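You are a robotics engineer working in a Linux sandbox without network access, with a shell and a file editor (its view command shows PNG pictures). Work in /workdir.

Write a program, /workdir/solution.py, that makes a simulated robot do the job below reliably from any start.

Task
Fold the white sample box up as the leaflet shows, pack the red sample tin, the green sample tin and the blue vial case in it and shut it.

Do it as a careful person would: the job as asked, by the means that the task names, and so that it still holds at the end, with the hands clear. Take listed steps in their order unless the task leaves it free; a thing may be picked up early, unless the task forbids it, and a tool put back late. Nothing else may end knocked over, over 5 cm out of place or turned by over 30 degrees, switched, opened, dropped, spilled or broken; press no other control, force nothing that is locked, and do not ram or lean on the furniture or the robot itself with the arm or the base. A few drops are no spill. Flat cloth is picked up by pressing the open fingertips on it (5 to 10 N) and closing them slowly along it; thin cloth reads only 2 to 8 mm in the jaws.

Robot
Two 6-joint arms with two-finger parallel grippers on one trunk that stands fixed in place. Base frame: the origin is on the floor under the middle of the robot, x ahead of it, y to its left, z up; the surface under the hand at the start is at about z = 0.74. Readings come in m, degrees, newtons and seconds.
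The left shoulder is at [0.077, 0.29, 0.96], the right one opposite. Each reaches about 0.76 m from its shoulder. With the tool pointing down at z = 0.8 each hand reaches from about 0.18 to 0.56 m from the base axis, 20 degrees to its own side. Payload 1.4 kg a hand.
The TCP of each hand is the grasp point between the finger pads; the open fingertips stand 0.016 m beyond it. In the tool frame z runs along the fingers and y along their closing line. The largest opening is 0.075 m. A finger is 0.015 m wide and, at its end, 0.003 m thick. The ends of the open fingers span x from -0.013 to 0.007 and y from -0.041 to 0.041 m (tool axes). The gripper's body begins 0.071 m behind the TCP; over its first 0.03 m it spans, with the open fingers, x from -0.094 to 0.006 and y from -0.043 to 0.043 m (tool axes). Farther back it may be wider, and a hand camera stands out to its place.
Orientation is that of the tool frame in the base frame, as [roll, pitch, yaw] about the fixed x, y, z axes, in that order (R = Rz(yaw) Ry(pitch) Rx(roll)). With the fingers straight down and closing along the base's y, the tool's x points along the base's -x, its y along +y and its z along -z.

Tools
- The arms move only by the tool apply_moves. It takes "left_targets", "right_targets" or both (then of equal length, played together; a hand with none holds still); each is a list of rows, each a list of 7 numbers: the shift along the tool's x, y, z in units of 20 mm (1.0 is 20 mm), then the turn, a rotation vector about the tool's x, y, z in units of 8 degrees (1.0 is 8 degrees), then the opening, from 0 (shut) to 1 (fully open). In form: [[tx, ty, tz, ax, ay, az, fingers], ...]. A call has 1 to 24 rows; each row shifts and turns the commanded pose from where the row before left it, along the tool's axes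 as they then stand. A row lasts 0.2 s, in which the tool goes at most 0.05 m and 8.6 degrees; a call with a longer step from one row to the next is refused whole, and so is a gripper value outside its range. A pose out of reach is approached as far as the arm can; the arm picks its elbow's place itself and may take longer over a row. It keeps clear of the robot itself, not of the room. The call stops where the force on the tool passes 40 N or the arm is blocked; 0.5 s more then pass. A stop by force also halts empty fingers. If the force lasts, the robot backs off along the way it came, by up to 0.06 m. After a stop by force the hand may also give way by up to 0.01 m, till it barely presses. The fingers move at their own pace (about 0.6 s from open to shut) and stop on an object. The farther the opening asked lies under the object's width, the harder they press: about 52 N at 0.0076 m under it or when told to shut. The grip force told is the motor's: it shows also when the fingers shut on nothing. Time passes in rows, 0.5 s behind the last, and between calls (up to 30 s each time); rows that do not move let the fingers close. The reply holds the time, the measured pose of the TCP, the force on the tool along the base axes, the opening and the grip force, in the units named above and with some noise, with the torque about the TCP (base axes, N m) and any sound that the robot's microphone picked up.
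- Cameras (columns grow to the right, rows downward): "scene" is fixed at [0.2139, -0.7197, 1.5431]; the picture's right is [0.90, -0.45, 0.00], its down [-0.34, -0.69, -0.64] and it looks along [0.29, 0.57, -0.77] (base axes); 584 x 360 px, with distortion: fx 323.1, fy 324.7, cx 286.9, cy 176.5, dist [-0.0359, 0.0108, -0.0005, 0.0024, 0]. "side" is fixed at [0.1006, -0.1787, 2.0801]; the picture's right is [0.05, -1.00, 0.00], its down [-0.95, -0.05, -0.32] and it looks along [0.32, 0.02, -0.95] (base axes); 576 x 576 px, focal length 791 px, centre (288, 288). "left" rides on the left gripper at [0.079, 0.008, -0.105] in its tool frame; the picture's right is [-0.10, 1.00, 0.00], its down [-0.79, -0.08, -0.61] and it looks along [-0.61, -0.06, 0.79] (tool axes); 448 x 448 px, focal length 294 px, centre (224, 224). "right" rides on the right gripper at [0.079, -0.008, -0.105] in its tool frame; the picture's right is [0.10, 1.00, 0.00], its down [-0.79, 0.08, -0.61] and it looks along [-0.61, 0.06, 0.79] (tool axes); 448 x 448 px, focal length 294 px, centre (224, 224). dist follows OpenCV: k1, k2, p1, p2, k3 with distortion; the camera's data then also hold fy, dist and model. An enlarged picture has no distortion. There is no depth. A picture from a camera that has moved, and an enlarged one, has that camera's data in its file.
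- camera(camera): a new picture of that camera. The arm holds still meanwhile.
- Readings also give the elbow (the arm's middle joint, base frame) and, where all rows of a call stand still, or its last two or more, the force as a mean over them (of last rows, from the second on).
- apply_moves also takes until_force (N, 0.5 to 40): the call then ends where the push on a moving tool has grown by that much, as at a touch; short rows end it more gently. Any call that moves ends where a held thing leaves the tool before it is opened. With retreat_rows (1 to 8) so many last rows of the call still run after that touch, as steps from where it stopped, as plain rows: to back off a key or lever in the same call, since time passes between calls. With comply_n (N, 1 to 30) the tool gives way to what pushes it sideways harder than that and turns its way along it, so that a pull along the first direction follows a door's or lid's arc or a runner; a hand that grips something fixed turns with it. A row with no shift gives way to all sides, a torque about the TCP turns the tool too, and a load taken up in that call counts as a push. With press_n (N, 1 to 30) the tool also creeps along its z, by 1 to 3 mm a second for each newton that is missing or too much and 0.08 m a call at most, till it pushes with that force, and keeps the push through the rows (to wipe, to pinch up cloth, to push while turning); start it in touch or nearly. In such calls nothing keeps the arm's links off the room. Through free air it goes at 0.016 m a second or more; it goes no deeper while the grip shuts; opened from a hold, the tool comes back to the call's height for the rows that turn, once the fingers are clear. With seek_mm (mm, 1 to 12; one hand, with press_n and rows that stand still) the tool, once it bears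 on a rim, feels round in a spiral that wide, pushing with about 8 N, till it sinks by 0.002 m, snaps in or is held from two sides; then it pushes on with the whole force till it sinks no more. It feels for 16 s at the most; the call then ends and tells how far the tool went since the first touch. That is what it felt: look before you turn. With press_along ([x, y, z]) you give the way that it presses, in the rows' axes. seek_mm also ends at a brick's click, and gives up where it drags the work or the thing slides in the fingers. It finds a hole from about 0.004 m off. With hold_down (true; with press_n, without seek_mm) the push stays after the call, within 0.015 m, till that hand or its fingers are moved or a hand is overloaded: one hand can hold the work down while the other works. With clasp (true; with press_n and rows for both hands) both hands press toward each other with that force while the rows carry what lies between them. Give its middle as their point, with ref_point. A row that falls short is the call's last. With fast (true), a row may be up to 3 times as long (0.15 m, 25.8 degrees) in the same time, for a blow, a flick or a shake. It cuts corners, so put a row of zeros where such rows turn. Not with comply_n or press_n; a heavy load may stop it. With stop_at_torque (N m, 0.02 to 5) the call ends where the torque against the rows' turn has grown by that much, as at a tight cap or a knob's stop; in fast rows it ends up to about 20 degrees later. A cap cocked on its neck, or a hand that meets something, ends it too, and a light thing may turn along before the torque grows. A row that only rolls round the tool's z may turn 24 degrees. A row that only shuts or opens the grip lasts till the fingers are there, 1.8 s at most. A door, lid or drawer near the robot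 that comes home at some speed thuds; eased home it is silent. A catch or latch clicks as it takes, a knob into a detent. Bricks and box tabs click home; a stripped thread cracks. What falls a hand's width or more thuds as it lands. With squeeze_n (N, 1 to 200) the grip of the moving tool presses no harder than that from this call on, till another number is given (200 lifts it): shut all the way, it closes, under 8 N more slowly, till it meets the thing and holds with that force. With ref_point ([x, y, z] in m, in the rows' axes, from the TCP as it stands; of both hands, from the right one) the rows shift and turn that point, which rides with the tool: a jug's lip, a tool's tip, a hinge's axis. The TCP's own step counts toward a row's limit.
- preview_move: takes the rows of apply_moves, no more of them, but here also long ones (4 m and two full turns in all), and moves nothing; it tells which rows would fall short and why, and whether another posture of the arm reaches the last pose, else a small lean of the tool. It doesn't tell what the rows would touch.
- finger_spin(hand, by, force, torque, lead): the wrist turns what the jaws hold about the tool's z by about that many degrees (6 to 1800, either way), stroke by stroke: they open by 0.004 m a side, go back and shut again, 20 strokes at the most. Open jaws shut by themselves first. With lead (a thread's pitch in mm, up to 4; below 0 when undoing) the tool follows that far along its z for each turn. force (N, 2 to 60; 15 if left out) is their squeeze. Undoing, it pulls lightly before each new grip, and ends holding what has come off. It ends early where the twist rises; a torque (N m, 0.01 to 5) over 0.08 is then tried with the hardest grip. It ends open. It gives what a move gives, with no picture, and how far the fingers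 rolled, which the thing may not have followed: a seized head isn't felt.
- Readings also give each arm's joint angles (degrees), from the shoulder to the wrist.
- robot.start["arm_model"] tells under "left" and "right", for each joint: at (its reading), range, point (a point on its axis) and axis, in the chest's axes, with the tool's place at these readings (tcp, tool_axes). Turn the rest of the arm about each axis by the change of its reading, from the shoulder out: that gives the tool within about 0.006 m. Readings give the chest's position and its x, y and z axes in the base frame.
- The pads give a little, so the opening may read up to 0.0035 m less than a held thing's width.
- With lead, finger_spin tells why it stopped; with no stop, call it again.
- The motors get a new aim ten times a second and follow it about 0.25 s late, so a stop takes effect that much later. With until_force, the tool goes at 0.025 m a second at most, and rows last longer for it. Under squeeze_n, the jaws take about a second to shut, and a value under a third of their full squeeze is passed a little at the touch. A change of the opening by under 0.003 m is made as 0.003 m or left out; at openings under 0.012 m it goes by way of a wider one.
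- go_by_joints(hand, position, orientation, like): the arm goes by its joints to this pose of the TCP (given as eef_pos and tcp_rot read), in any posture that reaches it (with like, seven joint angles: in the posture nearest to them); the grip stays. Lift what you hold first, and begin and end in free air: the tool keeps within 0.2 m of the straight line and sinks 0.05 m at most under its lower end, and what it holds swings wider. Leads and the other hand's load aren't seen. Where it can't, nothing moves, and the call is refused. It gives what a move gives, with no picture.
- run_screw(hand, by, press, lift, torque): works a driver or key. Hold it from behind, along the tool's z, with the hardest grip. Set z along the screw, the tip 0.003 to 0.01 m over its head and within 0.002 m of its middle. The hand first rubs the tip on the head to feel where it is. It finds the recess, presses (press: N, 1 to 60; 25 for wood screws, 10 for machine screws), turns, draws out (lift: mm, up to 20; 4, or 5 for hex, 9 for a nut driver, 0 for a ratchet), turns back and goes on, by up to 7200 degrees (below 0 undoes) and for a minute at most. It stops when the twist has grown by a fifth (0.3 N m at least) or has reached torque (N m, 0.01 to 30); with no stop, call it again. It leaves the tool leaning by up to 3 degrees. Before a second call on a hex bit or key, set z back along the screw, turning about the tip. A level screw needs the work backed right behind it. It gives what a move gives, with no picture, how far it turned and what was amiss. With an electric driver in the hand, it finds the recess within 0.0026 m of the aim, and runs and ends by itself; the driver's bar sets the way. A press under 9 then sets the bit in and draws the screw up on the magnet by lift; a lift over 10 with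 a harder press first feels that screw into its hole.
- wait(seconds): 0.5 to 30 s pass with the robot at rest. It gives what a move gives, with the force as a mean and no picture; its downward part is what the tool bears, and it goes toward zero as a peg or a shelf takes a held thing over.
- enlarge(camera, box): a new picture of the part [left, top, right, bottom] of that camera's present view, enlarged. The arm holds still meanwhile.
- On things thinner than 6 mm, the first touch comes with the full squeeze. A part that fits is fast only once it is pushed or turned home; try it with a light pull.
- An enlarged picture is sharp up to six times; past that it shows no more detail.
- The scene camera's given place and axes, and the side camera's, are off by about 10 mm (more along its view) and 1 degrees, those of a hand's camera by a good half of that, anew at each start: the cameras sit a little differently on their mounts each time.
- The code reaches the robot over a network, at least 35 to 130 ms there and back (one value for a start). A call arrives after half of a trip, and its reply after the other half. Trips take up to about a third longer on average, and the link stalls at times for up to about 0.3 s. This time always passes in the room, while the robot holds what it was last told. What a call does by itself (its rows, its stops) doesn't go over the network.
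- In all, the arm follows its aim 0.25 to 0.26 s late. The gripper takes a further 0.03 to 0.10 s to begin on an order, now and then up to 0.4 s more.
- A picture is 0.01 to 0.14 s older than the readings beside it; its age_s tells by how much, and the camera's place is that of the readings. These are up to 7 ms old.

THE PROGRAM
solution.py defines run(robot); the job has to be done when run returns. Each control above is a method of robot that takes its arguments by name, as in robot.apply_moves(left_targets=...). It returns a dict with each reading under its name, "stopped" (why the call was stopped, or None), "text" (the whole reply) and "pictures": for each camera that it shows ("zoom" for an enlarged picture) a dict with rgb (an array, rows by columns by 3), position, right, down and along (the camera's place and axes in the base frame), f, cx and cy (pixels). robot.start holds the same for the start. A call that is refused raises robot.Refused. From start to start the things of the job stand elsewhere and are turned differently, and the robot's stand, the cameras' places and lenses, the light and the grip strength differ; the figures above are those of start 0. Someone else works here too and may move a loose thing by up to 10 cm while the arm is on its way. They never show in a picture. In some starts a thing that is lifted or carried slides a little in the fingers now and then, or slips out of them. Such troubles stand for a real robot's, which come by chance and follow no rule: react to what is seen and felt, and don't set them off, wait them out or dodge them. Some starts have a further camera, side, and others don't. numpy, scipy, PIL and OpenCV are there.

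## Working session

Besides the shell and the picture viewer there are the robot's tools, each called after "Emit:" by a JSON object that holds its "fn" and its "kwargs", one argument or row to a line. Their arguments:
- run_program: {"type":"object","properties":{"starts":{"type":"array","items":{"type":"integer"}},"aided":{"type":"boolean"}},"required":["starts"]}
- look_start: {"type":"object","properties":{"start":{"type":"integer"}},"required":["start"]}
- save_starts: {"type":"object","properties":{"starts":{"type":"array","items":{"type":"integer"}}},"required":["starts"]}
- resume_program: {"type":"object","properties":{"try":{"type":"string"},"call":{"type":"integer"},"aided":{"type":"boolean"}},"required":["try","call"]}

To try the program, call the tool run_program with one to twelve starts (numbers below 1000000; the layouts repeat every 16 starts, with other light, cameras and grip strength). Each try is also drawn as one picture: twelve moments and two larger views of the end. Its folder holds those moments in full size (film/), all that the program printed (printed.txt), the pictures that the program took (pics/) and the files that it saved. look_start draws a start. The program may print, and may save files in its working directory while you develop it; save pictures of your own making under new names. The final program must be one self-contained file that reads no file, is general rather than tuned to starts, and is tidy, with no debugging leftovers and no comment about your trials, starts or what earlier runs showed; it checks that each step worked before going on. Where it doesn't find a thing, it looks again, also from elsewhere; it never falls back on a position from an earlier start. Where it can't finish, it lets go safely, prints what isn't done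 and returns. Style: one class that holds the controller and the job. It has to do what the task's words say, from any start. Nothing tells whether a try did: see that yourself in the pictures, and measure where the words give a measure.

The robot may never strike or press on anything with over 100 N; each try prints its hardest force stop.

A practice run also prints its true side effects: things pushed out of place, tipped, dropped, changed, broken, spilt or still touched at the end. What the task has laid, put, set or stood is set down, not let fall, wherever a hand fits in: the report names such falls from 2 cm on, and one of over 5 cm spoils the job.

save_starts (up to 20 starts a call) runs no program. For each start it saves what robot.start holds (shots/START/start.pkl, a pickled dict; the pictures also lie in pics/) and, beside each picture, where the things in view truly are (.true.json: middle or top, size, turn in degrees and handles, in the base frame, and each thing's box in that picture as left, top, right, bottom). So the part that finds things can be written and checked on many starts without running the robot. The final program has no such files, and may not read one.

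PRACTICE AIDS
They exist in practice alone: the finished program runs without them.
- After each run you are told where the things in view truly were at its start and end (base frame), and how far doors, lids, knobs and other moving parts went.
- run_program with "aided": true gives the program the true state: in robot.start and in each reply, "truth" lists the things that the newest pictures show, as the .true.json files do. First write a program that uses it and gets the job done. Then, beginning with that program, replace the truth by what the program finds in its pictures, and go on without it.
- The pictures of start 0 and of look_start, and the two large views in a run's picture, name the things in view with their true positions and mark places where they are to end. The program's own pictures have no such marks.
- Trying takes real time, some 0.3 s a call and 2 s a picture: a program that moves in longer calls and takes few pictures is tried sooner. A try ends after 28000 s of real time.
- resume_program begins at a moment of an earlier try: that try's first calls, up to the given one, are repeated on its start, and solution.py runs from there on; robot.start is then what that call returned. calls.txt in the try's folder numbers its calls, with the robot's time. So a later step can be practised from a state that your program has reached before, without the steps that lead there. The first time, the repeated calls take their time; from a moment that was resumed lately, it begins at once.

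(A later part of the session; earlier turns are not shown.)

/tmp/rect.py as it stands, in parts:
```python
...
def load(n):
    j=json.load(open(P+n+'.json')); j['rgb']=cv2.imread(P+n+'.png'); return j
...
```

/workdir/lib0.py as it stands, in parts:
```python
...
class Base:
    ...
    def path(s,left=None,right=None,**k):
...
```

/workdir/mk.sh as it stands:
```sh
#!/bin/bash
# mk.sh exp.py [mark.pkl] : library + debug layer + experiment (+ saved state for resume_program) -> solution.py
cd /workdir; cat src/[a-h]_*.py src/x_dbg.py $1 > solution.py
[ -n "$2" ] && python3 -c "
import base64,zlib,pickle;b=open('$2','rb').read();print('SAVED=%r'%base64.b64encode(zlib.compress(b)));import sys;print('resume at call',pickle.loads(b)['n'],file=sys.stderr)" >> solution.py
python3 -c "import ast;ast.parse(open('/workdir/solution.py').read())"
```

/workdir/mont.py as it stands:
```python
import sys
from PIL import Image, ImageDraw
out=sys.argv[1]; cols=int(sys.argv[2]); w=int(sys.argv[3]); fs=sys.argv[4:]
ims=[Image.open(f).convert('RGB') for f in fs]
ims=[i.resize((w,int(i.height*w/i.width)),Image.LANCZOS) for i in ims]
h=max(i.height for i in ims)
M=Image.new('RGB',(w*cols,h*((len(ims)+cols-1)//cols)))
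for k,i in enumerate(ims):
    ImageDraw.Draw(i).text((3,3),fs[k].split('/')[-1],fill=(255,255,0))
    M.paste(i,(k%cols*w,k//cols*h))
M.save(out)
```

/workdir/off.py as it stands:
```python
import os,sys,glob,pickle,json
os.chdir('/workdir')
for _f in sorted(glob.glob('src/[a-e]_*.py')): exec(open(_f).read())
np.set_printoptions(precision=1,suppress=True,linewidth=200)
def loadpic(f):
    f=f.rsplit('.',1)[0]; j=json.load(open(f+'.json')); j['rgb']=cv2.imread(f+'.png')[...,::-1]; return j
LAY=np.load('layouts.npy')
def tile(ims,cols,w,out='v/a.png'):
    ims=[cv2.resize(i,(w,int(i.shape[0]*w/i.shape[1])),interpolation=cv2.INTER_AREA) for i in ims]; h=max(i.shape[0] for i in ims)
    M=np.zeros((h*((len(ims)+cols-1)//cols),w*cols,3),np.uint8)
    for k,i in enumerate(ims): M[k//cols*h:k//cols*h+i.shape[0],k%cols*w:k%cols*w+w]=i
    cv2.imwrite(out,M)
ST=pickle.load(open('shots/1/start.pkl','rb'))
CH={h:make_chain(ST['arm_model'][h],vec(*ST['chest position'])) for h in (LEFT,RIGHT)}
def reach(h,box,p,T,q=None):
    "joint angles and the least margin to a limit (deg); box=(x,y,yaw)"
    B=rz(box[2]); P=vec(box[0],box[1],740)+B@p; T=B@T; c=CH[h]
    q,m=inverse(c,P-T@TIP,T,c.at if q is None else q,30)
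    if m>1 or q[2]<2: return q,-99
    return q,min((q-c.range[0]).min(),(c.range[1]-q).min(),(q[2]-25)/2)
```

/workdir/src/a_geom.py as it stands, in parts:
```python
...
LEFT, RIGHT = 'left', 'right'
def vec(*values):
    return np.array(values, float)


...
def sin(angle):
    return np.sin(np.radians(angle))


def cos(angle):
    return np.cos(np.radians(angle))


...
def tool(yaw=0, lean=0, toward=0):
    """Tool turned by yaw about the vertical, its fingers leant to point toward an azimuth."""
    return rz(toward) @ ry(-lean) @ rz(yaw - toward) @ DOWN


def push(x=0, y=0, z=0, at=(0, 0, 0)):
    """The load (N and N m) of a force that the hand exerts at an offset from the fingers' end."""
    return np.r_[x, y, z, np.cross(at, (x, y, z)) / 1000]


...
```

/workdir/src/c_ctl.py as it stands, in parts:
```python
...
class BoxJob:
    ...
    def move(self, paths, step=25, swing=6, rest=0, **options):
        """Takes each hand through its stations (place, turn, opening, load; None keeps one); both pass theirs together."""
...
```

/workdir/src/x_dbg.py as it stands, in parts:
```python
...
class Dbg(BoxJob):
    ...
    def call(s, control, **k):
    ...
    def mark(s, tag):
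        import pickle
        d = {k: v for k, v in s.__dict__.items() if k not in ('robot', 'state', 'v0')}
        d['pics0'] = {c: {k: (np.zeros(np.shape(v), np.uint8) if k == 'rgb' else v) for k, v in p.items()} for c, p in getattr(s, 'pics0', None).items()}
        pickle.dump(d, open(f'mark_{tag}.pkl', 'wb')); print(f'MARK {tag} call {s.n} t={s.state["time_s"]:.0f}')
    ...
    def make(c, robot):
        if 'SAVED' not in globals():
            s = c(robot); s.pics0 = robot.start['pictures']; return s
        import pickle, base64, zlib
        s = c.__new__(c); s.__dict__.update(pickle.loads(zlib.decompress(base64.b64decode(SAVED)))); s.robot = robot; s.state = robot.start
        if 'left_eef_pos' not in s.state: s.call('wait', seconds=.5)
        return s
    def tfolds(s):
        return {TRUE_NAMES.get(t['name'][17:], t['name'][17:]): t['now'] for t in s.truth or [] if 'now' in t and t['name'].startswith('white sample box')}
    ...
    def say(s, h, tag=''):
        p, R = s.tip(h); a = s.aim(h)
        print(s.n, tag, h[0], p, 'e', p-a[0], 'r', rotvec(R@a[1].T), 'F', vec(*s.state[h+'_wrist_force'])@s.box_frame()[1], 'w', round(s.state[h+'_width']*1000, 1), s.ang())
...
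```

Emit:
{"fn": "run_program", "kwargs": {
  "starts": [15],
  "aided": true
}}

```text
start 15: the program ran to its end; ended at 111 s after 48 calls; force stops 0; side effects: shipper is still touched; picture: runs/019_start15/film.png
truly, at the start (base frame, m): white sample box middle [0.353, -0.045, 0.741], turned -172.0 degrees; red sample tin middle [0.588, 0.24, 0.75], turned 145.0 degrees; white sample box inside top [0.353, -0.047, 0.743], turned -172.0 degrees; green sample tin middle [0.267, 0.242, 0.75], turned -108.0 degrees; blue vial case middle [0.358, 0.295, 0.75], turned -3.0 degrees; white sample box right side middle [0.243, -0.061, 0.741], turned to 0.0 degrees (shut 90.0, open 0.0); white sample box right front ear middle [0.228, 0.045, 0.741], turned to -0.0 degrees (shut 90.0, open 0.0); white sample box front wall middle [0.338, 0.06, 0.741], turned to -0.0 degrees (shut 90.0, open 0.0); white sample box wall top middle [0.334, 0.088, 0.741], turned to -0.0 degrees (shut 90.0, open 0.0); white sample box inner wall middle [0.33, 0.115, 0.741], turned to 0.0 degrees (shut 90.0, open 0.0); white sample box right back ear middle [0.258, -0.166, 0.741], turned to 0.0 degrees (shut 90.0, open 0.0); white sample box back wall middle [0.368, -0.15, 0.741], turned to -0.0 degrees (shut 90.0, open 0.0); white sample box left side middle [0.463, -0.029, 0.741], turned to 0.0 degrees (shut 90.0, open 0.0); white sample box left front ear middle [0.447, 0.077, 0.741], turned to -0.0 degrees (shut 90.0, open 0.0); white sample box left back ear middle [0.478, -0.134, 0.741], turned to 0.0 degrees (shut 90.0, open 0.0); white sample box right lid wing middle [0.283, -0.268, 0.741], turned to 0.0 degrees (shut 90.0, open 0.0)
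truly, at the end (base frame, m): white sample box middle [0.419, -0.135, 0.741], turned -172.0 degrees; red sample tin middle [0.588, 0.24, 0.75], turned 145.0 degrees; white sample box inside top [0.419, -0.136, 0.743], turned -172.0 degrees; green sample tin middle [0.267, 0.242, 0.75], turned -108.0 degrees; blue vial case middle [0.358, 0.295, 0.75], turned -3.0 degrees; white sample box front wall middle [0.403, -0.029, 0.742], turned to 0.1 degrees (shut 90.0, open 0.0); white sample box wall top middle [0.399, -0.002, 0.742], turned to -0.1 degrees (shut 90.0, open 0.0); white sample box right side middle [0.326, -0.148, 0.765], turned to 74.5 degrees (shut 90.0, open 0.0); white sample box inner wall middle [0.396, 0.025, 0.742], turned to -0.0 degrees (shut 90.0, open 0.0); white sample box right back ear middle [0.341, -0.253, 0.765], turned to -0.8 degrees (shut 90.0, open 0.0); white sample box right front ear middle [0.311, -0.042, 0.765], turned to -0.8 degrees (shut 90.0, open 0.0); white sample box left front ear middle [0.513, -0.012, 0.742], turned to 0.2 degrees (shut 90.0, open 0.0); white sample box left side middle [0.529, -0.119, 0.742], turned to 0.4 degrees (shut 90.0, open 0.0); white sample box back wall middle [0.434, -0.24, 0.742], turned to 0.0 degrees (shut 90.0, open 0.0); white sample box right lid wing middle [0.349, -0.357, 0.742], turned to 0.1 degrees (shut 90.0, open 0.0); white sample box lid middle [0.448, -0.34, 0.742], turned to -0.0 degrees (shut 90.0, open 0.0)
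truly, parts that move: white sample box right side turns from 90 (shut) to 0 (open) degrees: 0 at the start, 0 to 139.9 on the way, 74.5 at the end; white sample box right front ear turns from 90 (shut) to 0 (open) degrees: -0 at the start, -8.6 to 0.2 on the way, -0.8 at the end; white sample box front wall turns from 90 (shut) to 0 (open) degrees: -0 at the start, -0 to 0.3 on the way, 0.1 at the end; white sample box wall top turns from 90 (shut) to 0 (open) degrees: -0 at the start, -0.1 to -0 on the way, -0.1 at the end; white sample box inner wall turns from 90 (shut) to 0 (open) degrees: 0 at the start, 0 to 0 on the way, -0 at the end; white sample box right back ear turns from 90 (shut) to 0 (open) degrees: 0 at the start, -8.5 to 0.3 on the way, -0.8 at the end; white sample box back wall turns from 90 (shut) to 0 (open) degrees: -0 at the start, -0.2 to 0.1 on the way, 0 at the end; white sample box left side turns from 90 (shut) to 0 (open) degrees: 0 at the start, 0 to 0.4 on the way, 0.4 at the end
.6 0.3] t0
17 open r [-111.8  -22.9   10.4] e [-9.3 -2.9  0.9] r [-0.6  2.4  0.2] F [ 2.3  1.2 -2.3] w 74.9 ns=17 | d [ 0.4 -0.2 -0.6 0.3] t0
18 done r [-95.9 -18.1  89.8] e [-0.3  1.2 -0.2] r [ 0.6 -0.3  0.1] F [3.8 0.8 0.4] w 74.9 ns=17 | d [ 0.  0. -0.6 0. ] t0
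20 look left no eye
22 look left no eye
23 hold l [-2.5 71.6  3.9] e [-2.5  3.7 -0.1] r [0.9 0.4 0. ] F [ 0.6 -0.8 20.3] w 0.0 ns=17 | d [ 0.  0. -0.6 0. ] t0
MARK held call 23 t=38
25 th60 r [-125.4  -44.7   24.9] e [-17.4  -4.8  -7.1] r [-0.6  3.3 -0.1] F [-6.7  0.5 -3.4] w 0.0 ns=44 | d [ 2.  0. -0.6 1. ] t0
26 off r [-141.9  -41.9   14.7] e [-1.9 -1.9  0.2] r [-0.1  0.2  0.1] F [ 2.6  0.1 -0.5] w 0.0 ns=20 | d [2. 0. 0.4 1. ] t0
28 th75 r [-116.3  -45.4   29.2] e [-20.1  -5.4  -7.5] r [-0.8  3.8  0.1] F [-10.6  -1.6   0.8] w 0.0 ns=50 | d [ 6.  0. -0.6 3. ] t0
29 off r [-136.3  -41.5   29.4] e [-0.6 -1.5  1.5] r [ 0.  -0.2  0.1] F [ 3.8  1.4 -1.1] w 0.0 ns=22 | d [6. 0. 0.4 3. ] t0
31 th90 r [-102.9  -41.3   36.5] e [-16.4  -1.3  -2.8] r [-0.1  3.3  0.3] F [-11.5  -1.1   6.8] w 0.0 ns=68 | d [ 6.  0. -0.6 3. ] t0
32 off r [-124.8  -38.3   41.4] e [3.3 1.7 1.5] r [ 0.4 -0.6  0.2] F [ 3.4  1.2 -2. ] w 0.0 ns=33 | d [6. 0. 0.4 3. ] t0
35 th105 r [-74.6 -38.4  37.5] e [ 1.7  1.6 -0.5] r [ 0.4 -0.7  0.1] F [-8.  -0.6  0.8] w 0.0 ns=103 | d [ 7.  0. -0.6 3. ] t0
36 held r [-73.4 -38.5  37.7] e [ 2.9  1.5 -0.3] r [ 0.4 -0.7  0.2] F [-6.6 -1.1  1. ] w 0.0 ns=104 | d [ 7.  0. -0.6 3. ] t0
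37 off r [-117.6  -41.    49.8] e [ 0.1 -1.   0.3] r [ 0.1 -0.1  0.1] F [ 3.3  0.1 -1.6] w 0.0 ns=60 | d [7. 0. 0.4 3. ] t0
39 th120 r [-64.6 -40.3  34.5] e [3.2 0.2 0.6] r [-0.2 -1.   0. ] F [-8.3 -0.8  1.1] w 0.0 ns=119 | d [ 7.  0. -0.6 3. ] t0
40 off r [-103.9  -41.5   57.1] e [ 1.2 -1.5  1. ] r [-0.1 -0.2 -0. ] F [ 2.9  0.6 -1.4] w 0.0 ns=64 | d [7. 0. 0.4 3. ] t0
42 th135 r [-56.2 -38.9  29. ] e [2.5 1.1 1.2] r [-0.  -0.6 -0.2] F [-7.9 -1.7  2.3] w 0.0 ns=133 | d [ 7.  0. -0.6 3. ] t0
43 off r [-90.1 -40.7  60.4] e [ 1.1 -0.7  1.3] r [ 0.1 -0.4  0.1] F [ 2.9  1.3 -1.4] w 0.0 ns=69 | d [ 7.  0. -0.6 3. ] t0
46 th150 r [-49.8 -38.5  27.2] e [2.6 1.5 7.5] r [-0.4 -1.  -0. ] F [-9.8 -1.6  8.2] w 0.0 nbe=-8 nfe=-9 ns=140 | d [ 7.  0. -0.6 3. ] t0
47 off r [-75.6 -38.8  60.3] e [1.5 1.2 1.9] r [ 0.1 -0.4  0.2] F [ 3.6  0.8 -0.1] w 0.0 nbe=-1 nfe=-1 ns=75 | d [ 8.  0. -0.6 3. ] t0
48 wait r [-79.1 -39.9  60.1] e [-2.   0.1  1.6] r [-0.2  0.1  0.2] F [ 2.6  1.2 -0.8] w 0.0 nbe=-1 nfe=-1 ns=74 | d [ 8.  0. -0.6 3. ] t0
```

```bash
cd /workdir
cat > exp/p10.py <<'EOF'


def run(robot):
    s = Dbg.make(robot); R = RIGHT; L = LEFT; nm = 'near side'
    Y = -40
    def edge(th, inward, up=0): return vec(-(86.5+(49.3-inward)*cos(th)), Y, (49.3-inward)*sin(th)+up)
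    for th, hold in ((132, 0), (132, 3), (132, 6), (132, 10), (132, 20), (132, 30)):
        a = s.tfolds()[nm]
        low = max(-11, 7-49.3*sin(a))
        s.move({R: [(edge(a, 0, 40)+vec(-20, 0, 0), tool(60, 15, 0), 0, push()), edge(a, 0, low)+vec(-16, 0, 0)]})
        s.move({R: [(edge(t, 0, max(-11, 7-49.3*sin(t)))+vec(3, 0, 0) if t < 90 else edge(t, 10), None, None, push(4, 0, -1)) for t in np.linspace(a, th, 6)]}, step=10); s.say(R, f'th{th}')
        if hold: s.call('wait', seconds=hold); s.say(R, f'held {hold}')
        s.move({R: [(edge(th-60, -8, 8), None, None, push())]}, step=8); s.say(R, 'off')
    s.call('wait', seconds=30); s.say(R, 'wait')
EOF
./mk.sh exp/p10.py runs/019_start15/mark_held.pkl
```

```text
resume at call 23
```

Emit:
{"fn": "resume_program", "kwargs": {
  "try": "019_start15",
  "call": 23,
  "aided": true
}}

```text
start 15: the program ran to its end; ended at 176 s after 24 calls; force stops 0; side effects: shipper is still touched; picture: runs/020_start15/film.png
truly, at the start (base frame, m): white sample box middle [0.353, -0.045, 0.741], turned -172.0 degrees; red sample tin middle [0.588, 0.24, 0.75], turned 145.0 degrees; white sample box inside top [0.353, -0.047, 0.743], turned -172.0 degrees; green sample tin middle [0.267, 0.242, 0.75], turned -108.0 degrees; blue vial case middle [0.358, 0.295, 0.75], turned -3.0 degrees; white sample box right side middle [0.243, -0.061, 0.741], turned to 0.0 degrees (shut 90.0, open 0.0); white sample box right front ear middle [0.228, 0.045, 0.741], turned to -0.0 degrees (shut 90.0, open 0.0); white sample box front wall middle [0.338, 0.06, 0.741], turned to -0.0 degrees (shut 90.0, open 0.0); white sample box wall top middle [0.334, 0.088, 0.741], turned to -0.0 degrees (shut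 90.0, open 0.0); white sample box inner wall middle [0.33, 0.115, 0.741], turned to 0.0 degrees (shut 90.0, open 0.0); white sample box right back ear middle [0.258, -0.166, 0.741], turned to 0.0 degrees (shut 90.0, open 0.0); white sample box back wall middle [0.368, -0.15, 0.741], turned to -0.0 degrees (shut 90.0, open 0.0); white sample box left side middle [0.463, -0.029, 0.741], turned to 0.0 degrees (shut 90.0, open 0.0); white sample box left front ear middle [0.447, 0.077, 0.741], turned to -0.0 degrees (shut 90.0, open 0.0); white sample box left back ear middle [0.478, -0.134, 0.741], turned to 0.0 degrees (shut 90.0, open 0.0); white sample box right lid wing middle [0.283, -0.268, 0.741], turned to 0.0 degrees (shut 90.0, open 0.0)
truly, at the end (base frame, m): white sample box middle [0.418, -0.135, 0.741], turned -172.0 degrees; red sample tin middle [0.588, 0.24, 0.75], turned 145.0 degrees; white sample box inside top [0.418, -0.136, 0.743], turned -172.0 degrees; green sample tin middle [0.267, 0.242, 0.75], turned -108.0 degrees; blue vial case middle [0.358, 0.295, 0.75], turned -3.0 degrees; white sample box front wall middle [0.404, -0.029, 0.742], turned to 0.1 degrees (shut 90.0, open 0.0); white sample box wall top middle [0.4, -0.002, 0.742], turned to -0.1 degrees (shut 90.0, open 0.0); white sample box right side middle [0.328, -0.147, 0.766], turned to 81.5 degrees (shut 90.0, open 0.0); white sample box inner wall middle [0.396, 0.025, 0.742], turned to -0.0 degrees (shut 90.0, open 0.0); white sample box right back ear middle [0.342, -0.252, 0.766], turned to -1.1 degrees (shut 90.0, open 0.0); white sample box right front ear middle [0.314, -0.04, 0.766], turned to -1.1 degrees (shut 90.0, open 0.0); white sample box left front ear middle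 [0.513, -0.013, 0.742], turned to 0.2 degrees (shut 90.0, open 0.0); white sample box left side middle [0.528, -0.12, 0.742], turned to 0.3 degrees (shut 90.0, open 0.0); white sample box back wall middle [0.432, -0.24, 0.741], turned to -0.0 degrees (shut 90.0, open 0.0); white sample box right lid wing middle [0.346, -0.357, 0.742], turned to 0.1 degrees (shut 90.0, open 0.0); white sample box left back ear middle [0.542, -0.225, 0.742], turned to 0.2 degrees (shut 90.0, open 0.0)
truly, parts that move: white sample box right side turns from 90 (shut) to 0 (open) degrees: 0 at the start, 0 to 137 on the way, 81.5 at the end; white sample box right front ear turns from 90 (shut) to 0 (open) degrees: -0 at the start, -5 to 0.2 on the way, -1.1 at the end; white sample box front wall turns from 90 (shut) to 0 (open) degrees: -0 at the start, -0 to 0.3 on the way, 0.1 at the end; white sample box wall top turns from 90 (shut) to 0 (open) degrees: -0 at the start, -0.1 to -0 on the way, -0.1 at the end; white sample box inner wall turns from 90 (shut) to 0 (open) degrees: 0 at the start, 0 to 0 on the way, -0 at the end; white sample box right back ear turns from 90 (shut) to 0 (open) degrees: 0 at the start, -5 to 0.3 on the way, -1.1 at the end; white sample box back wall turns from 90 (shut) to 0 (open) degrees: -0 at the start, -0 to 0.1 on the way, -0 at the end; white sample box left side turns from 90 (shut) to 0 (open) degrees: 0 at the start, 0 to 0.4 on the way, 0.3 at the end
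25 th132 r [-63.  -43.5  27.7] e [-2.8 -3.5 -1.5] r [-1.   0.7 -0.2] F [-8.9 -1.6  2.4] w 0.0 ns=132 | d [ 3.  0. -0.6 1. ] t0
26 off r [-104.4  -40.2   62.7] e [-0.2 -0.2  0.2] r [ 0.  -0.1  0.1] F [ 3.3  0.6 -0.2] w 0.0 ns=66 | d [ 3.  0. -0.6 2. ] t0
28 th132 r [-58.2 -40.4  29.6] e [ 2.  -0.4  0.4] r [-0.4 -0.7  0. ] F [-8.4 -1.9  3.4] w 0.0 nbe=-1 nfe=-1 ns=135 | d [ 3.  0. -0.6 2. ] t0
29 held 3 r [-57.5 -40.3  29. ] e [ 2.7 -0.3 -0.2] r [-0.5 -0.6  0.2] F [-9.  -1.8  2.5] w 0.0 nbe=-3 nfe=-3 ns=136 | d [ 3.  0. -0.6 2. ] t0
30 off r [-104.2  -42.    64. ] e [-0.  -2.   1.5] r [-0.1 -0.3 -0.1] F [ 2.8  0.2 -0.7] w 0.0 nbe=-1 nfe=-1 ns=78 | d [ 4.  0. -0.6 2. ] t0
32 th132 r [-53.9 -38.4  32.2] e [6.3 1.6 3. ] r [ 0.2 -1.6 -0. ] F [-8.3 -1.4  3.6] w 0.0 nbe=-2 nfe=-2 ns=136 | d [ 4.  0. -0.6 2. ] t0
33 held 6 r [-53.3 -38.6  32. ] e [6.9 1.4 2.7] r [ 0.2 -1.6 -0. ] F [-8.3 -1.1  2.9] w 0.0 nbe=-4 nfe=-4 ns=137 | d [ 4.  0. -0.6 2. ] t0
34 off r [-102.8  -40.9   63.6] e [ 1.4 -0.9  1.1] r [ 0.1 -0.5  0. ] F [ 3.1  1.5 -1.3] w 0.0 nbe=-1 nfe=-1 ns=81 | d [ 4.  0. -0.6 2. ] t0
36 th132 r [-53.7 -37.8  31.9] e [6.5 2.2 2.6] r [ 0.2 -1.7 -0. ] F [-8.1 -1.7  3.6] w 0.0 nbe=-3 nfe=-3 ns=136 | d [ 4.  0. -0.6 2. ] t0
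37 held 10 r [-52.5 -38.1  31.5] e [7.7 1.9 2.3] r [ 0.2 -1.7 -0. ] F [-6.9 -0.9  2.2] w 0.0 nbe=-5 nfe=-5 ns=137 | d [ 4.  0. -0.6 2. ] t0
38 off r [-102.7  -40.6   63.7] e [ 1.5 -0.6  1.2] r [ 0.1 -0.5  0.1] F [ 3.6  0.9 -0.7] w 0.0 nbe=-1 nfe=-1 ns=82 | d [ 4.  0. -0.6 2. ] t0
40 th132 r [-53.8 -38.5  31.2] e [6.4 1.5 2. ] r [ 0.3 -1.9  0. ] F [-8.1 -1.4  2.6] w 0.0 nbe=-2 nfe=-2 ns=136 | d [ 4.  0. -0.6 2. ] t0
41 held 20 r [-52.5 -38.6  31.3] e [7.7 1.4 2.1] r [ 0.3 -1.8  0.1] F [-7.  -0.8  1.8] w 0.0 nbe=-4 nfe=-4 ns=137 | d [ 5.  0. -0.6 2. ] t0
42 off r [-103.   -41.5   63.1] e [ 1.2 -1.5  0.6] r [ 0.1 -0.4  0.1] F [ 2.9  0.4 -1.5] w 0.0 nbe=-1 nfe=-1 ns=82 | d [ 5.  0. -0.6 2. ] t0
44 th132 r [-52.2 -36.8  32.7] e [8.  3.2 3.5] r [ 0.2 -2.1 -0.1] F [-7.6 -0.7  3.3] w 0.0 nbe=-2 nfe=-2 ns=135 | d [ 5.  0. -0.6 2. ] t0
45 held 30 r [-50.  -37.1  32.3] e [10.2  2.9  3.1] r [ 0.4 -2.1 -0.1] F [-5.8 -0.3  2.6] w 0.0 nbe=-3 nfe=-3 ns=136 | d [ 7.  0. -0.6 3. ] t0
46 off r [-103.7  -40.8   63.9] e [ 0.5 -0.8  1.4] r [-0.1 -0.3  0.1] F [ 3.  -0.4 -0.9] w 0.0 nbe=-1 nfe=-1 ns=82 | d [ 7.  0. -0.6 3. ] t0
47 wait r [-107.6  -41.7   63.8] e [-3.3 -1.7  1.3] r [-0.4  0.4  0.1] F [ 1.   0.  -0.8] w 0.0 nbe=-1 nfe=-1 ns=82 | d [ 7.  0. -0.6 3. ] t0
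```

```bash
cd /workdir
ls runs/019_start15/pics runs/019_start15/film; python3 mont.py v/a.png 2 700 $(ls runs/019_start15/pics/*zoom*.png) runs/019_start15/film/$(ls runs/019_start15/film | sed -n 4p) runs/019_start15/film/$(ls runs/019_start15/film | sed -n 9p); head -20 runs/019_start15/printed.txt
```

```text
runs/019_start15/film:
00_0s.png
01_6s.png
02_19s.png
03_25s.png
04_34s.png
05_45s.png
06_51s.png
07_71s.png
08_77s.png
09_82s.png
10_111s.png
11_111s.png

runs/019_start15/pics:
000_left.json
000_left.png
000_right.json
000_right.png
000_scene.json
000_scene.png
000_side.json
000_side.png
004_right.json
004_right.png
015_right.json
015_right.png
025_left.json
025_left.png
027_left.json
027_left.png
041_zoom.json
041_zoom.png
056_zoom.json
056_zoom.png
4 look r ok 135 / 147 dp [-1.4 -9.6 -2.5] dr [-1.3  2.7  0.3] 
5 press r [-27.  -43.1  -0.6] e [-7.  -3.1 -3.6] r [-0.5  1.2  0.4] F [ 1.  -1.1 15.9] w 74.9  | d [ 0.2 0. -0.5 0.1] t0
6 drag r [  28.9 -156.7   -2.8] e [ 0.9 -4.5 -5.8] r [-0.5  0.  -0.5] F [-2.8  3.4 17.7] w 74.9  | d [ 52.2 -71.  -0.5 -2.9] t0
8 press r [-26.6 -40.8  -2. ] e [-6.6 -0.8 -5. ] r [-0.3  1.4  0.2] F [ 1.6 -0.  15.9] w 74.9  | d [ 0.  0. -0.5 0. ] t0
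9 drag r [-21.6 -72.5  -2.6] e [-4.8 -5.8 -5.6] r [-0.8  1.  -0.6] F [ 1.   7.7 10.4] w 74.9  | d [ 6. -19.  -0.5  0. ] t0
12 look r ok 211 / 211 dp [ 1.9 -3.2 -1.3] dr [-0.7 -0.2  0.5] 
14 down r [-111.1  -24.2   -2.5] e [-8.1 -4.2 -4. ] r [-0.7  1.4 -0.2] F [-0.8  0.1 25.6] w 74.9  | d [ 0.4 -0.2 -0.6 0.3] t0
15 bite r [-106.1  -25.    -3. ] e [-5.7 -5.  -4.6] r [-1.3  0.9 -0.5] F [-3.1  0.2 20.8] w 64.2  | d [ 0.4 -0.2 -0.6 0.3] t0
16 rolled r [-100.1  -26.5   11.5] e [-6.5 -6.5 -7.8] r [-1.8  1.5  0.8] F [-3.4 -2.5 21.5] w 58.9 ns=44 | d [ 0.4 -0.2 -0.6 0.3] t0
17 open r [-111.8  -22.9   10.4] e [-9.3 -2.9  0.9] r [-0.6  2.4  0.2] F [ 2.3  1.2 -2.3] w 74.9 ns=17 | d [ 0.4 -0.2 -0.6 0.3] t0
18 done r [-95.9 -18.1  89.8] e [-0.3  1.2 -0.2] r [ 0.6 -0.3  0.1] F [3.8 0.8 0.4] w 74.9 ns=17 | d [ 0.  0. -0.6 0. ] t0
20 look left no eye
22 look left no eye
23 hold l [-2.5 71.6  3.9] e [-2.5  3.7 -0.1] r [0.9 0.4 0. ] F [ 0.6 -0.8 20.3] w 0.0 ns=17 | d [ 0.  0. -0.6 0. ] t0
MARK held call 23 t=38
25 th60 r [-125.4  -44.7   24.9] e [-17.4  -4.8  -7.1] r [-0.6  3.3 -0.1] F [-6.7  0.5 -3.4] w 0.0 ns=44 | d [ 2.  0. -0.6 1. ] t0
26 off r [-141.9  -41.9   14.7] e [-1.9 -1.9  0.2] r [-0.1  0.2  0.1] F [ 2.6  0.1 -0.5] w 0.0 ns=20 | d [2. 0. 0.4 1. ] t0
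28 th75 r [-116.3  -45.4   29.2] e [-20.1  -5.4  -7.5] r [-0.8  3.8  0.1] F [-10.6  -1.6   0.8] w 0.0 ns=50 | d [ 6.  0. -0.6 3. ] t0
29 off r [-136.3  -41.5   29.4] e [-0.6 -1.5  1.5] r [ 0.  -0.2  0.1] F [ 3.8  1.4 -1.1] w 0.0 ns=22 | d [6. 0. 0.4 3. ] t0
31 th90 r [-102.9  -41.3   36.5] e [-16.4  -1.3  -2.8] r [-0.1  3.3  0.3] F [-11.5  -1.1   6.8] w 0.0 ns=68 | d [ 6.  0. -0.6 3. ] t0
```

View /workdir/v/a.png

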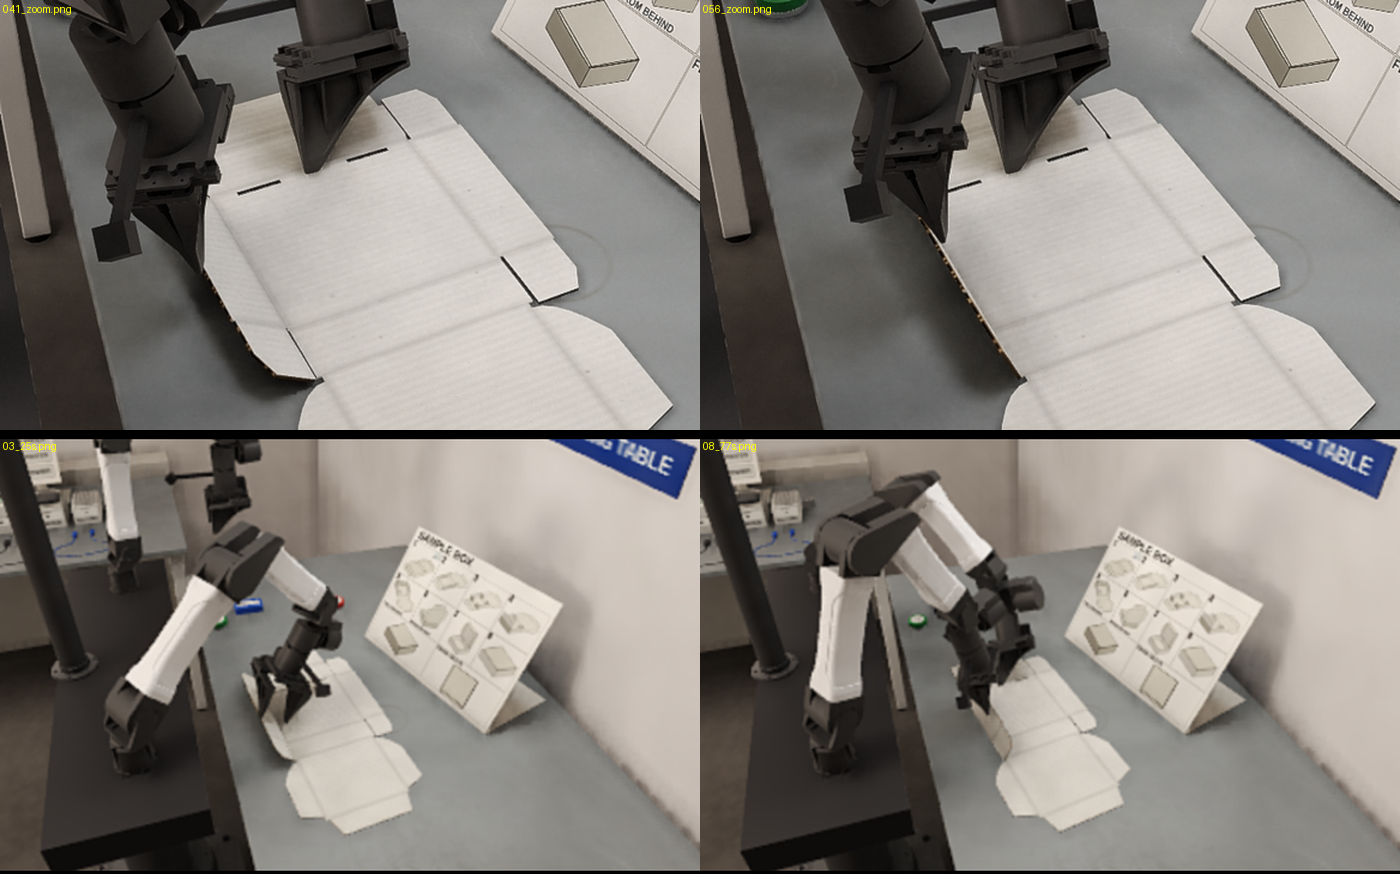

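```bash
cd /workdir && cat > /tmp/r1.py <<'EOF'
exec(open('/workdir/off.py').read())
L,R=LEFT,RIGHT
print(CH[R].range, CH[L].range, CH[R].points)
A={'npinch0':(R,(-103,-20,3),tool(90,-2,180)),'npinch30':(R,(-95,-20,20),tool(90,32,180)),
'fpinch0':(R,(103,-30,3),tool(90,-2,0)),'fpinch0up':(R,(103,-30,60),tool(90,0,0)),'fpinch30':(R,(95,-30,20),tool(90,32,0)),
'ipinch0':(L,(0,152,3),tool(0,-2,90)),'ipinch30':(L,(0,148,20),tool(0,32,90)),
'holdL':(L,(0,68,3),tool(0,30,-90)),'holdLup':(L,(0,68,70),tool(0,30,-90)),
'nsweep':(R,(-150,-40,7),tool(70,12,0)),'fsweep':(R,(150,-40,7),tool(0)),'fsweepup':(R,(150,-40,60),tool(0)),
'fbear':(R,(110,-120,60),tool(0)),'holdR':(R,(0,-55,3),tool(0,30,90)),
'ffear':(L,(110,120,60),tool(0,15,-90)),'ffear2':(L,(65,40,60),tool(0,15,-90)),'nfear':(L,(-110,120,60),tool(0,15,-90)),'front':(L,(0,70,110),tool(0,0,-90)),}
def table(A,boxes):
    print(' '*16+' '.join(f'{k[:8]:>8}' for k in A))
    for b in boxes:
        print(f'{str(b):16}'+' '.join(f'{reach(h,b,vec(*p),T)[1]:8.0f}' for h,p,T in A.values()))
table(A,[(x,y,a) for x in (380,400,425) for y in (-140,-90,-40) for a in (0,-15)])
B={'nwp0':(R,(-90,-220,3),tool(90,-2,180)),'nwp30':(R,(-85,-220,20),tool(90,32,180)),'fwp0':(R,(90,-220,3),tool(90,-2,0)),'fwpup':(R,(90,-220,60),tool(90,-2,0)),
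'flp0':(R,(0,-290,3),tool(0,-2,-90)),'flp30':(R,(0,-285,20),tool(0,32,-90)),'hold145':(L,(0,-145,3),tool(0,30,-90)),'h145_40':(L,(0,-145,3),tool(0,40,-90)),'h145up':(L,(0,-145,70),tool(0,30,-90)),
'hold200':(L,(0,-200,3),tool(0,35,-90)),'nws':(R,(-137,-240,7),tool(70,12,0)),'fws':(R,(137,-240,60),tool(0)),'fls':(R,(0,-340,7),tool(0,15,90)),'lift':(R,(0,-215,160),tool(0,30,-90)),'push':(R,(0,-60,100),tool(0,45,90))}
table(B,[(x,y,a) for x in (380,400,425) for y in (-90,-40,10,60) for a in (0,-15)])
EOF
python3 /tmp/r1.py
```

```text
Traceback (most recent call last):
  File "/tmp/r1.py", line 1, in <module>
    exec(open('/workdir/off.py').read())
    ~~~~^^^^^^^^^^^^^^^^^^^^^^^^^^^^^^^^
  File "<string>", line 3, in <module>
  File "<string>", line 4
    def drag(self, hand, spot, goal, yaw):
IndentationError: unexpected indent
```

```bash
cd /workdir && sed -i "s|^for _f in sorted(glob.glob('src/\[a-e\]_\*.py')): exec(open(_f).read())|exec(''.join(open(_f).read() for _f in sorted(glob.glob('src/[a-h]_*.py'))))|" off.py && python3 /tmp/r1.py
```

```text
[[-148.  -88.    2.  -88.    2. -118.]
 [ 173.  118.  175.   88.  178.  118.]] [[-148.  -88.    2.  -88.    2. -118.]
 [ 173.  118.  175.   88.  178.  118.]] [[  59.9 -300.   919.2]
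 [  76.6 -288.9  960.1]
 [ 149.6 -240.6 1209.1]
 [ 359.5 -101.8 1191.8]
 [ 392.6  -80.  1117.8]
 [ 359.7 -101.8 1082.5]]
                 npinch0 npinch30  fpinch0 fpinch0u fpinch30  ipinch0 ipinch30    holdL  holdLup   nsweep   fsweep fsweepup    fbear    holdR    ffear   ffear2    nfear    front
(380, -140, 0)        42       23       24       24       48       26      -99       31       30       25        3       -6       20       43      -99      -99       42      -99
(380, -140, -15)      49       27       27       26       47       15      -99       20       18       35       15       12       28       50      -99      -99       37      -99
(380, -90, 0)         49       20       19       19       44       31       -2       35       34       35      -99      -99       18       43        7        8       46       14
(380, -90, -15)       46       25       23       22       42       23       -7       26       24       46       11        8       28       50      -99      -99       41        5
(380, -40, 0)         44       16       12       11       39       36       12       39       38       46      -99      -99       15       42       14       17       50       21
(380, -40, -15)       40       22       17       16       37       28       16       30       28       46        5       -1       26       49      -99        1       45       17
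(400, -140, 0)        46       20       20       20       45       22      -99       28       26       28      -99      -99       14       40      -99      -99       40      -99
(400, -140, -15)      49       23       22       22       44        9      -99       15       13       38        7        2       24       47      -99      -99       34      -99
(400, -90, 0)         48       17       14       14       41       28      -99       32       31       37      -99      -99       12       40      -99      -99       44        8
(400, -90, -15)       44       21       18       18       40       18      -99       21       20       49        1      -99       23       47      -99      -99       39      -99
(400, -40, 0)         42       12        3        3       36       33        8       36       34       48      -99      -99        7       39        6       11       48       18
(400, -40, -15)       38       18       11       10       35       24       11       26       24       45      -99      -99       21       46      -99      -99       42       12
(425, -140, 0)        49       15       13       13       42       17      -99       23       21       32      -99      -99        3       36      -99      -99       37      -99
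(425, -140, -15)      46       19       16       16       41      -99      -99        6        2       42      -99      -99       18       43      -99      -99       31      -99
(425, -90, 0)         45       12        4        5       38       24      -99       28       27       41      -99      -99       -3       36      -99      -99       41      -99
(425, -90, -15)       41       16       10       10       37       11      -99       15       13       49      -99      -99       17       44      -99      -99       35      -99
(425, -40, 0)         40        6      -99      -99       33       28        1       32       30       49      -99      -99      -99       35      -99       -3       45       12
(425, -40, -15)       35       12       -6      -99       31       18       -1       20       19       43      -99      -99       15       43      -99      -99       39        1
                    nwp0    nwp30     fwp0    fwpup     flp0    flp30  hold145  h145_40   h145up  hold200      nws      fws      fls     lift     push
(380, -90, 0)         29       25       33       31       41       42      -99       11      -99      -99       11       12       34       19       42
(380, -90, -15)       21       34       41       40       47       48      -99        7      -99      -99        5       28       48       14       46
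(380, -40, 0)         32       25       32       30       42       40       14       21       12        1       13       12       38       13       42
(380, -40, -15)       26       34       41       39       44       44       13       19       10        4       12       29       46        9       47
(380, 10, 0)          37       23       30       28       42       37       23       28       21       17       19       11       40        6       42
(380, 10, -15)        33       35       39       37       44       38       22       27       21       18       21       29       41        4       49
(380, 60, 0)          44       21       26       24       42       33       29       34       28       25       27        7       42       -1       40
(380, 60, -15)        42       34       36       34       45       31       29       32       28       27       31       28       37       -2       49
(400, -90, 0)         33       22       30       28       38       39      -99        4      -99      -99       15        2       31       17       39
(400, -90, -15)       25       31       38       37       49       45      -99      -99      -99      -99        8       24       46       12       46
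(400, -40, 0)         36       22       28       26       39       37        8       18        5      -99       17        3       35       11       39
(400, -40, -15)       30       31       37       36       50       42        7       15        3      -99       15       25       50        7       49
(400, 10, 0)          41       20       26       24       39       34       19       25       17       12       23       -1       37        4       39
(400, 10, -15)        37       31       36       34       49       36       19       23       17       14       24       25       45        2       48
(400, 60, 0)          48       18       22       20       38       30       26       31       25       22       30      -99       39       -4       37
(400, 60, -15)        46       31       33       31       50       29       26       29       24       23       34       24       42       -5       46
(425, -90, 0)         35       18       24       22       34       35      -99      -99      -99      -99       21      -99       27       14       35
(425, -90, -15)       31       27       34       32       45       41      -99      -99      -99      -99       13       18       43       10       45
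(425, -40, 0)         42       17       23       21       35       33      -99       11      -99      -99       23      -99       31        8       35
(425, -40, -15)       35       28       33       32       47       39      -99        7      -99      -99       19       19       47        5       45
(425, 10, 0)          47       16       20       18       35       30       13       20       11        3       28      -99       33        0       35
(425, 10, -15)        42       27       31       30       47       33       13       18       10        7       27       19       49       -1       45
(425, 60, 0)          48       13       16       13       34       26       21       26       20       16       35      -99       35      -10       33
(425, 60, -15)        50       26       28       27       46       26       21       24       19       18       37       18       49       -9       43
```

```bash
cd /workdir && cat > /tmp/r2.py <<'EOF'
exec(open('/workdir/off.py').read())
import matplotlib
EOF
cat > /tmp/r2.py <<'EOF'
exec(open('/workdir/off.py').read())
for n in range(16):
    T={}
    for c in ('side','scene','left','right'):
        f=f'shots/{n}/pics/000_{c}.true.json'
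        if os.path.exists(f):
            j=json.load(open(f))
            for t in [v for v in j.values() if isinstance(v,list)][0]: T[t['name']]=t
    o=[k for k in T if not k.startswith('white') and k not in('red sample tin','green sample tin','blue vial case')]
    print(n,(LAY[n,:2]*1000).round(),round((np.degrees(LAY[n,2])+180)%360-180),[(k[0],*(np.array(T[k]['centre'][:2])*1000).round().astype(int).tolist())+((round(T[k]['yaw']),) if k[0]=='b' else ()) for k in ('red sample tin','green sample tin','blue vial case') if k in T],o)
EOF
python3 /tmp/r2.py; python3 mont.py v/a.png 4 420 $(for n in $(seq 0 15); do echo shots/$n/pics/000_side.png; done)
```

```text
0 [ 515. -199.] -14 [('r', 554, 121), ('g', 470, 84), ('b', 654, 147, -45)] []
1 [413. -60.] 12 [('r', 609, 261), ('g', 442, 226), ('b', 313, 186, -86)] []
2 [ 460. -203.] 16 [('r', 646, 112), ('g', 484, 89), ('b', 637, -30, 124)] []
3 [ 458. -235.] -11 [('r', 377, 67), ('g', 390, 223), ('b', 557, 104, 110)] []
4 [ 446. -243.] 23 [('r', 398, 110), ('g', 448, 20), ('b', 649, 95, 64)] []
5 [ 493. -259.] 1 [('r', 477, -9), ('g', 501, 120), ('b', 597, 14, -170)] []
6 [ 353. -139.] 24 [('r', 654, 135), ('g', 516, 75), ('b', 432, 291, -61)] []
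7 [459. -33.] 6 [('r', 415, 246), ('g', 630, 142), ('b', 657, 14, -66)] []
8 [507. -41.] 29 [('r', 384, 182), ('g', 413, 282), ('b', 551, 266, -39)] []
9 [ 389. -340.] -6 [('r', 404, 111), ('g', 264, 38), ('b', 509, 110, -125)] ['box leaflet']
10 [ 480. -111.] -3 [('r', 591, 116), ('g', 348, 104), ('b', 470, 178, -85)] []
11 [ 468. -182.] 5 [('r', 405, 253), ('g', 517, 145), ('b', 623, 126, 121)] []
12 [ 407. -133.] -27 [('r', 340, 133), ('g', 512, 163), ('b', 514, 268, -65)] []
13 [ 433. -218.] -30 [('r', 355, 218), ('g', 409, 101), ('b', 497, 69, -94)] []
14 [449. -41.] -21 [('r', 385, 234), ('g', 458, 220), ('b', 550, 235, -29)] []
15 [353. -45.] 8 [('r', 588, 240), ('g', 267, 242), ('b', 358, 295, -3)] []
```

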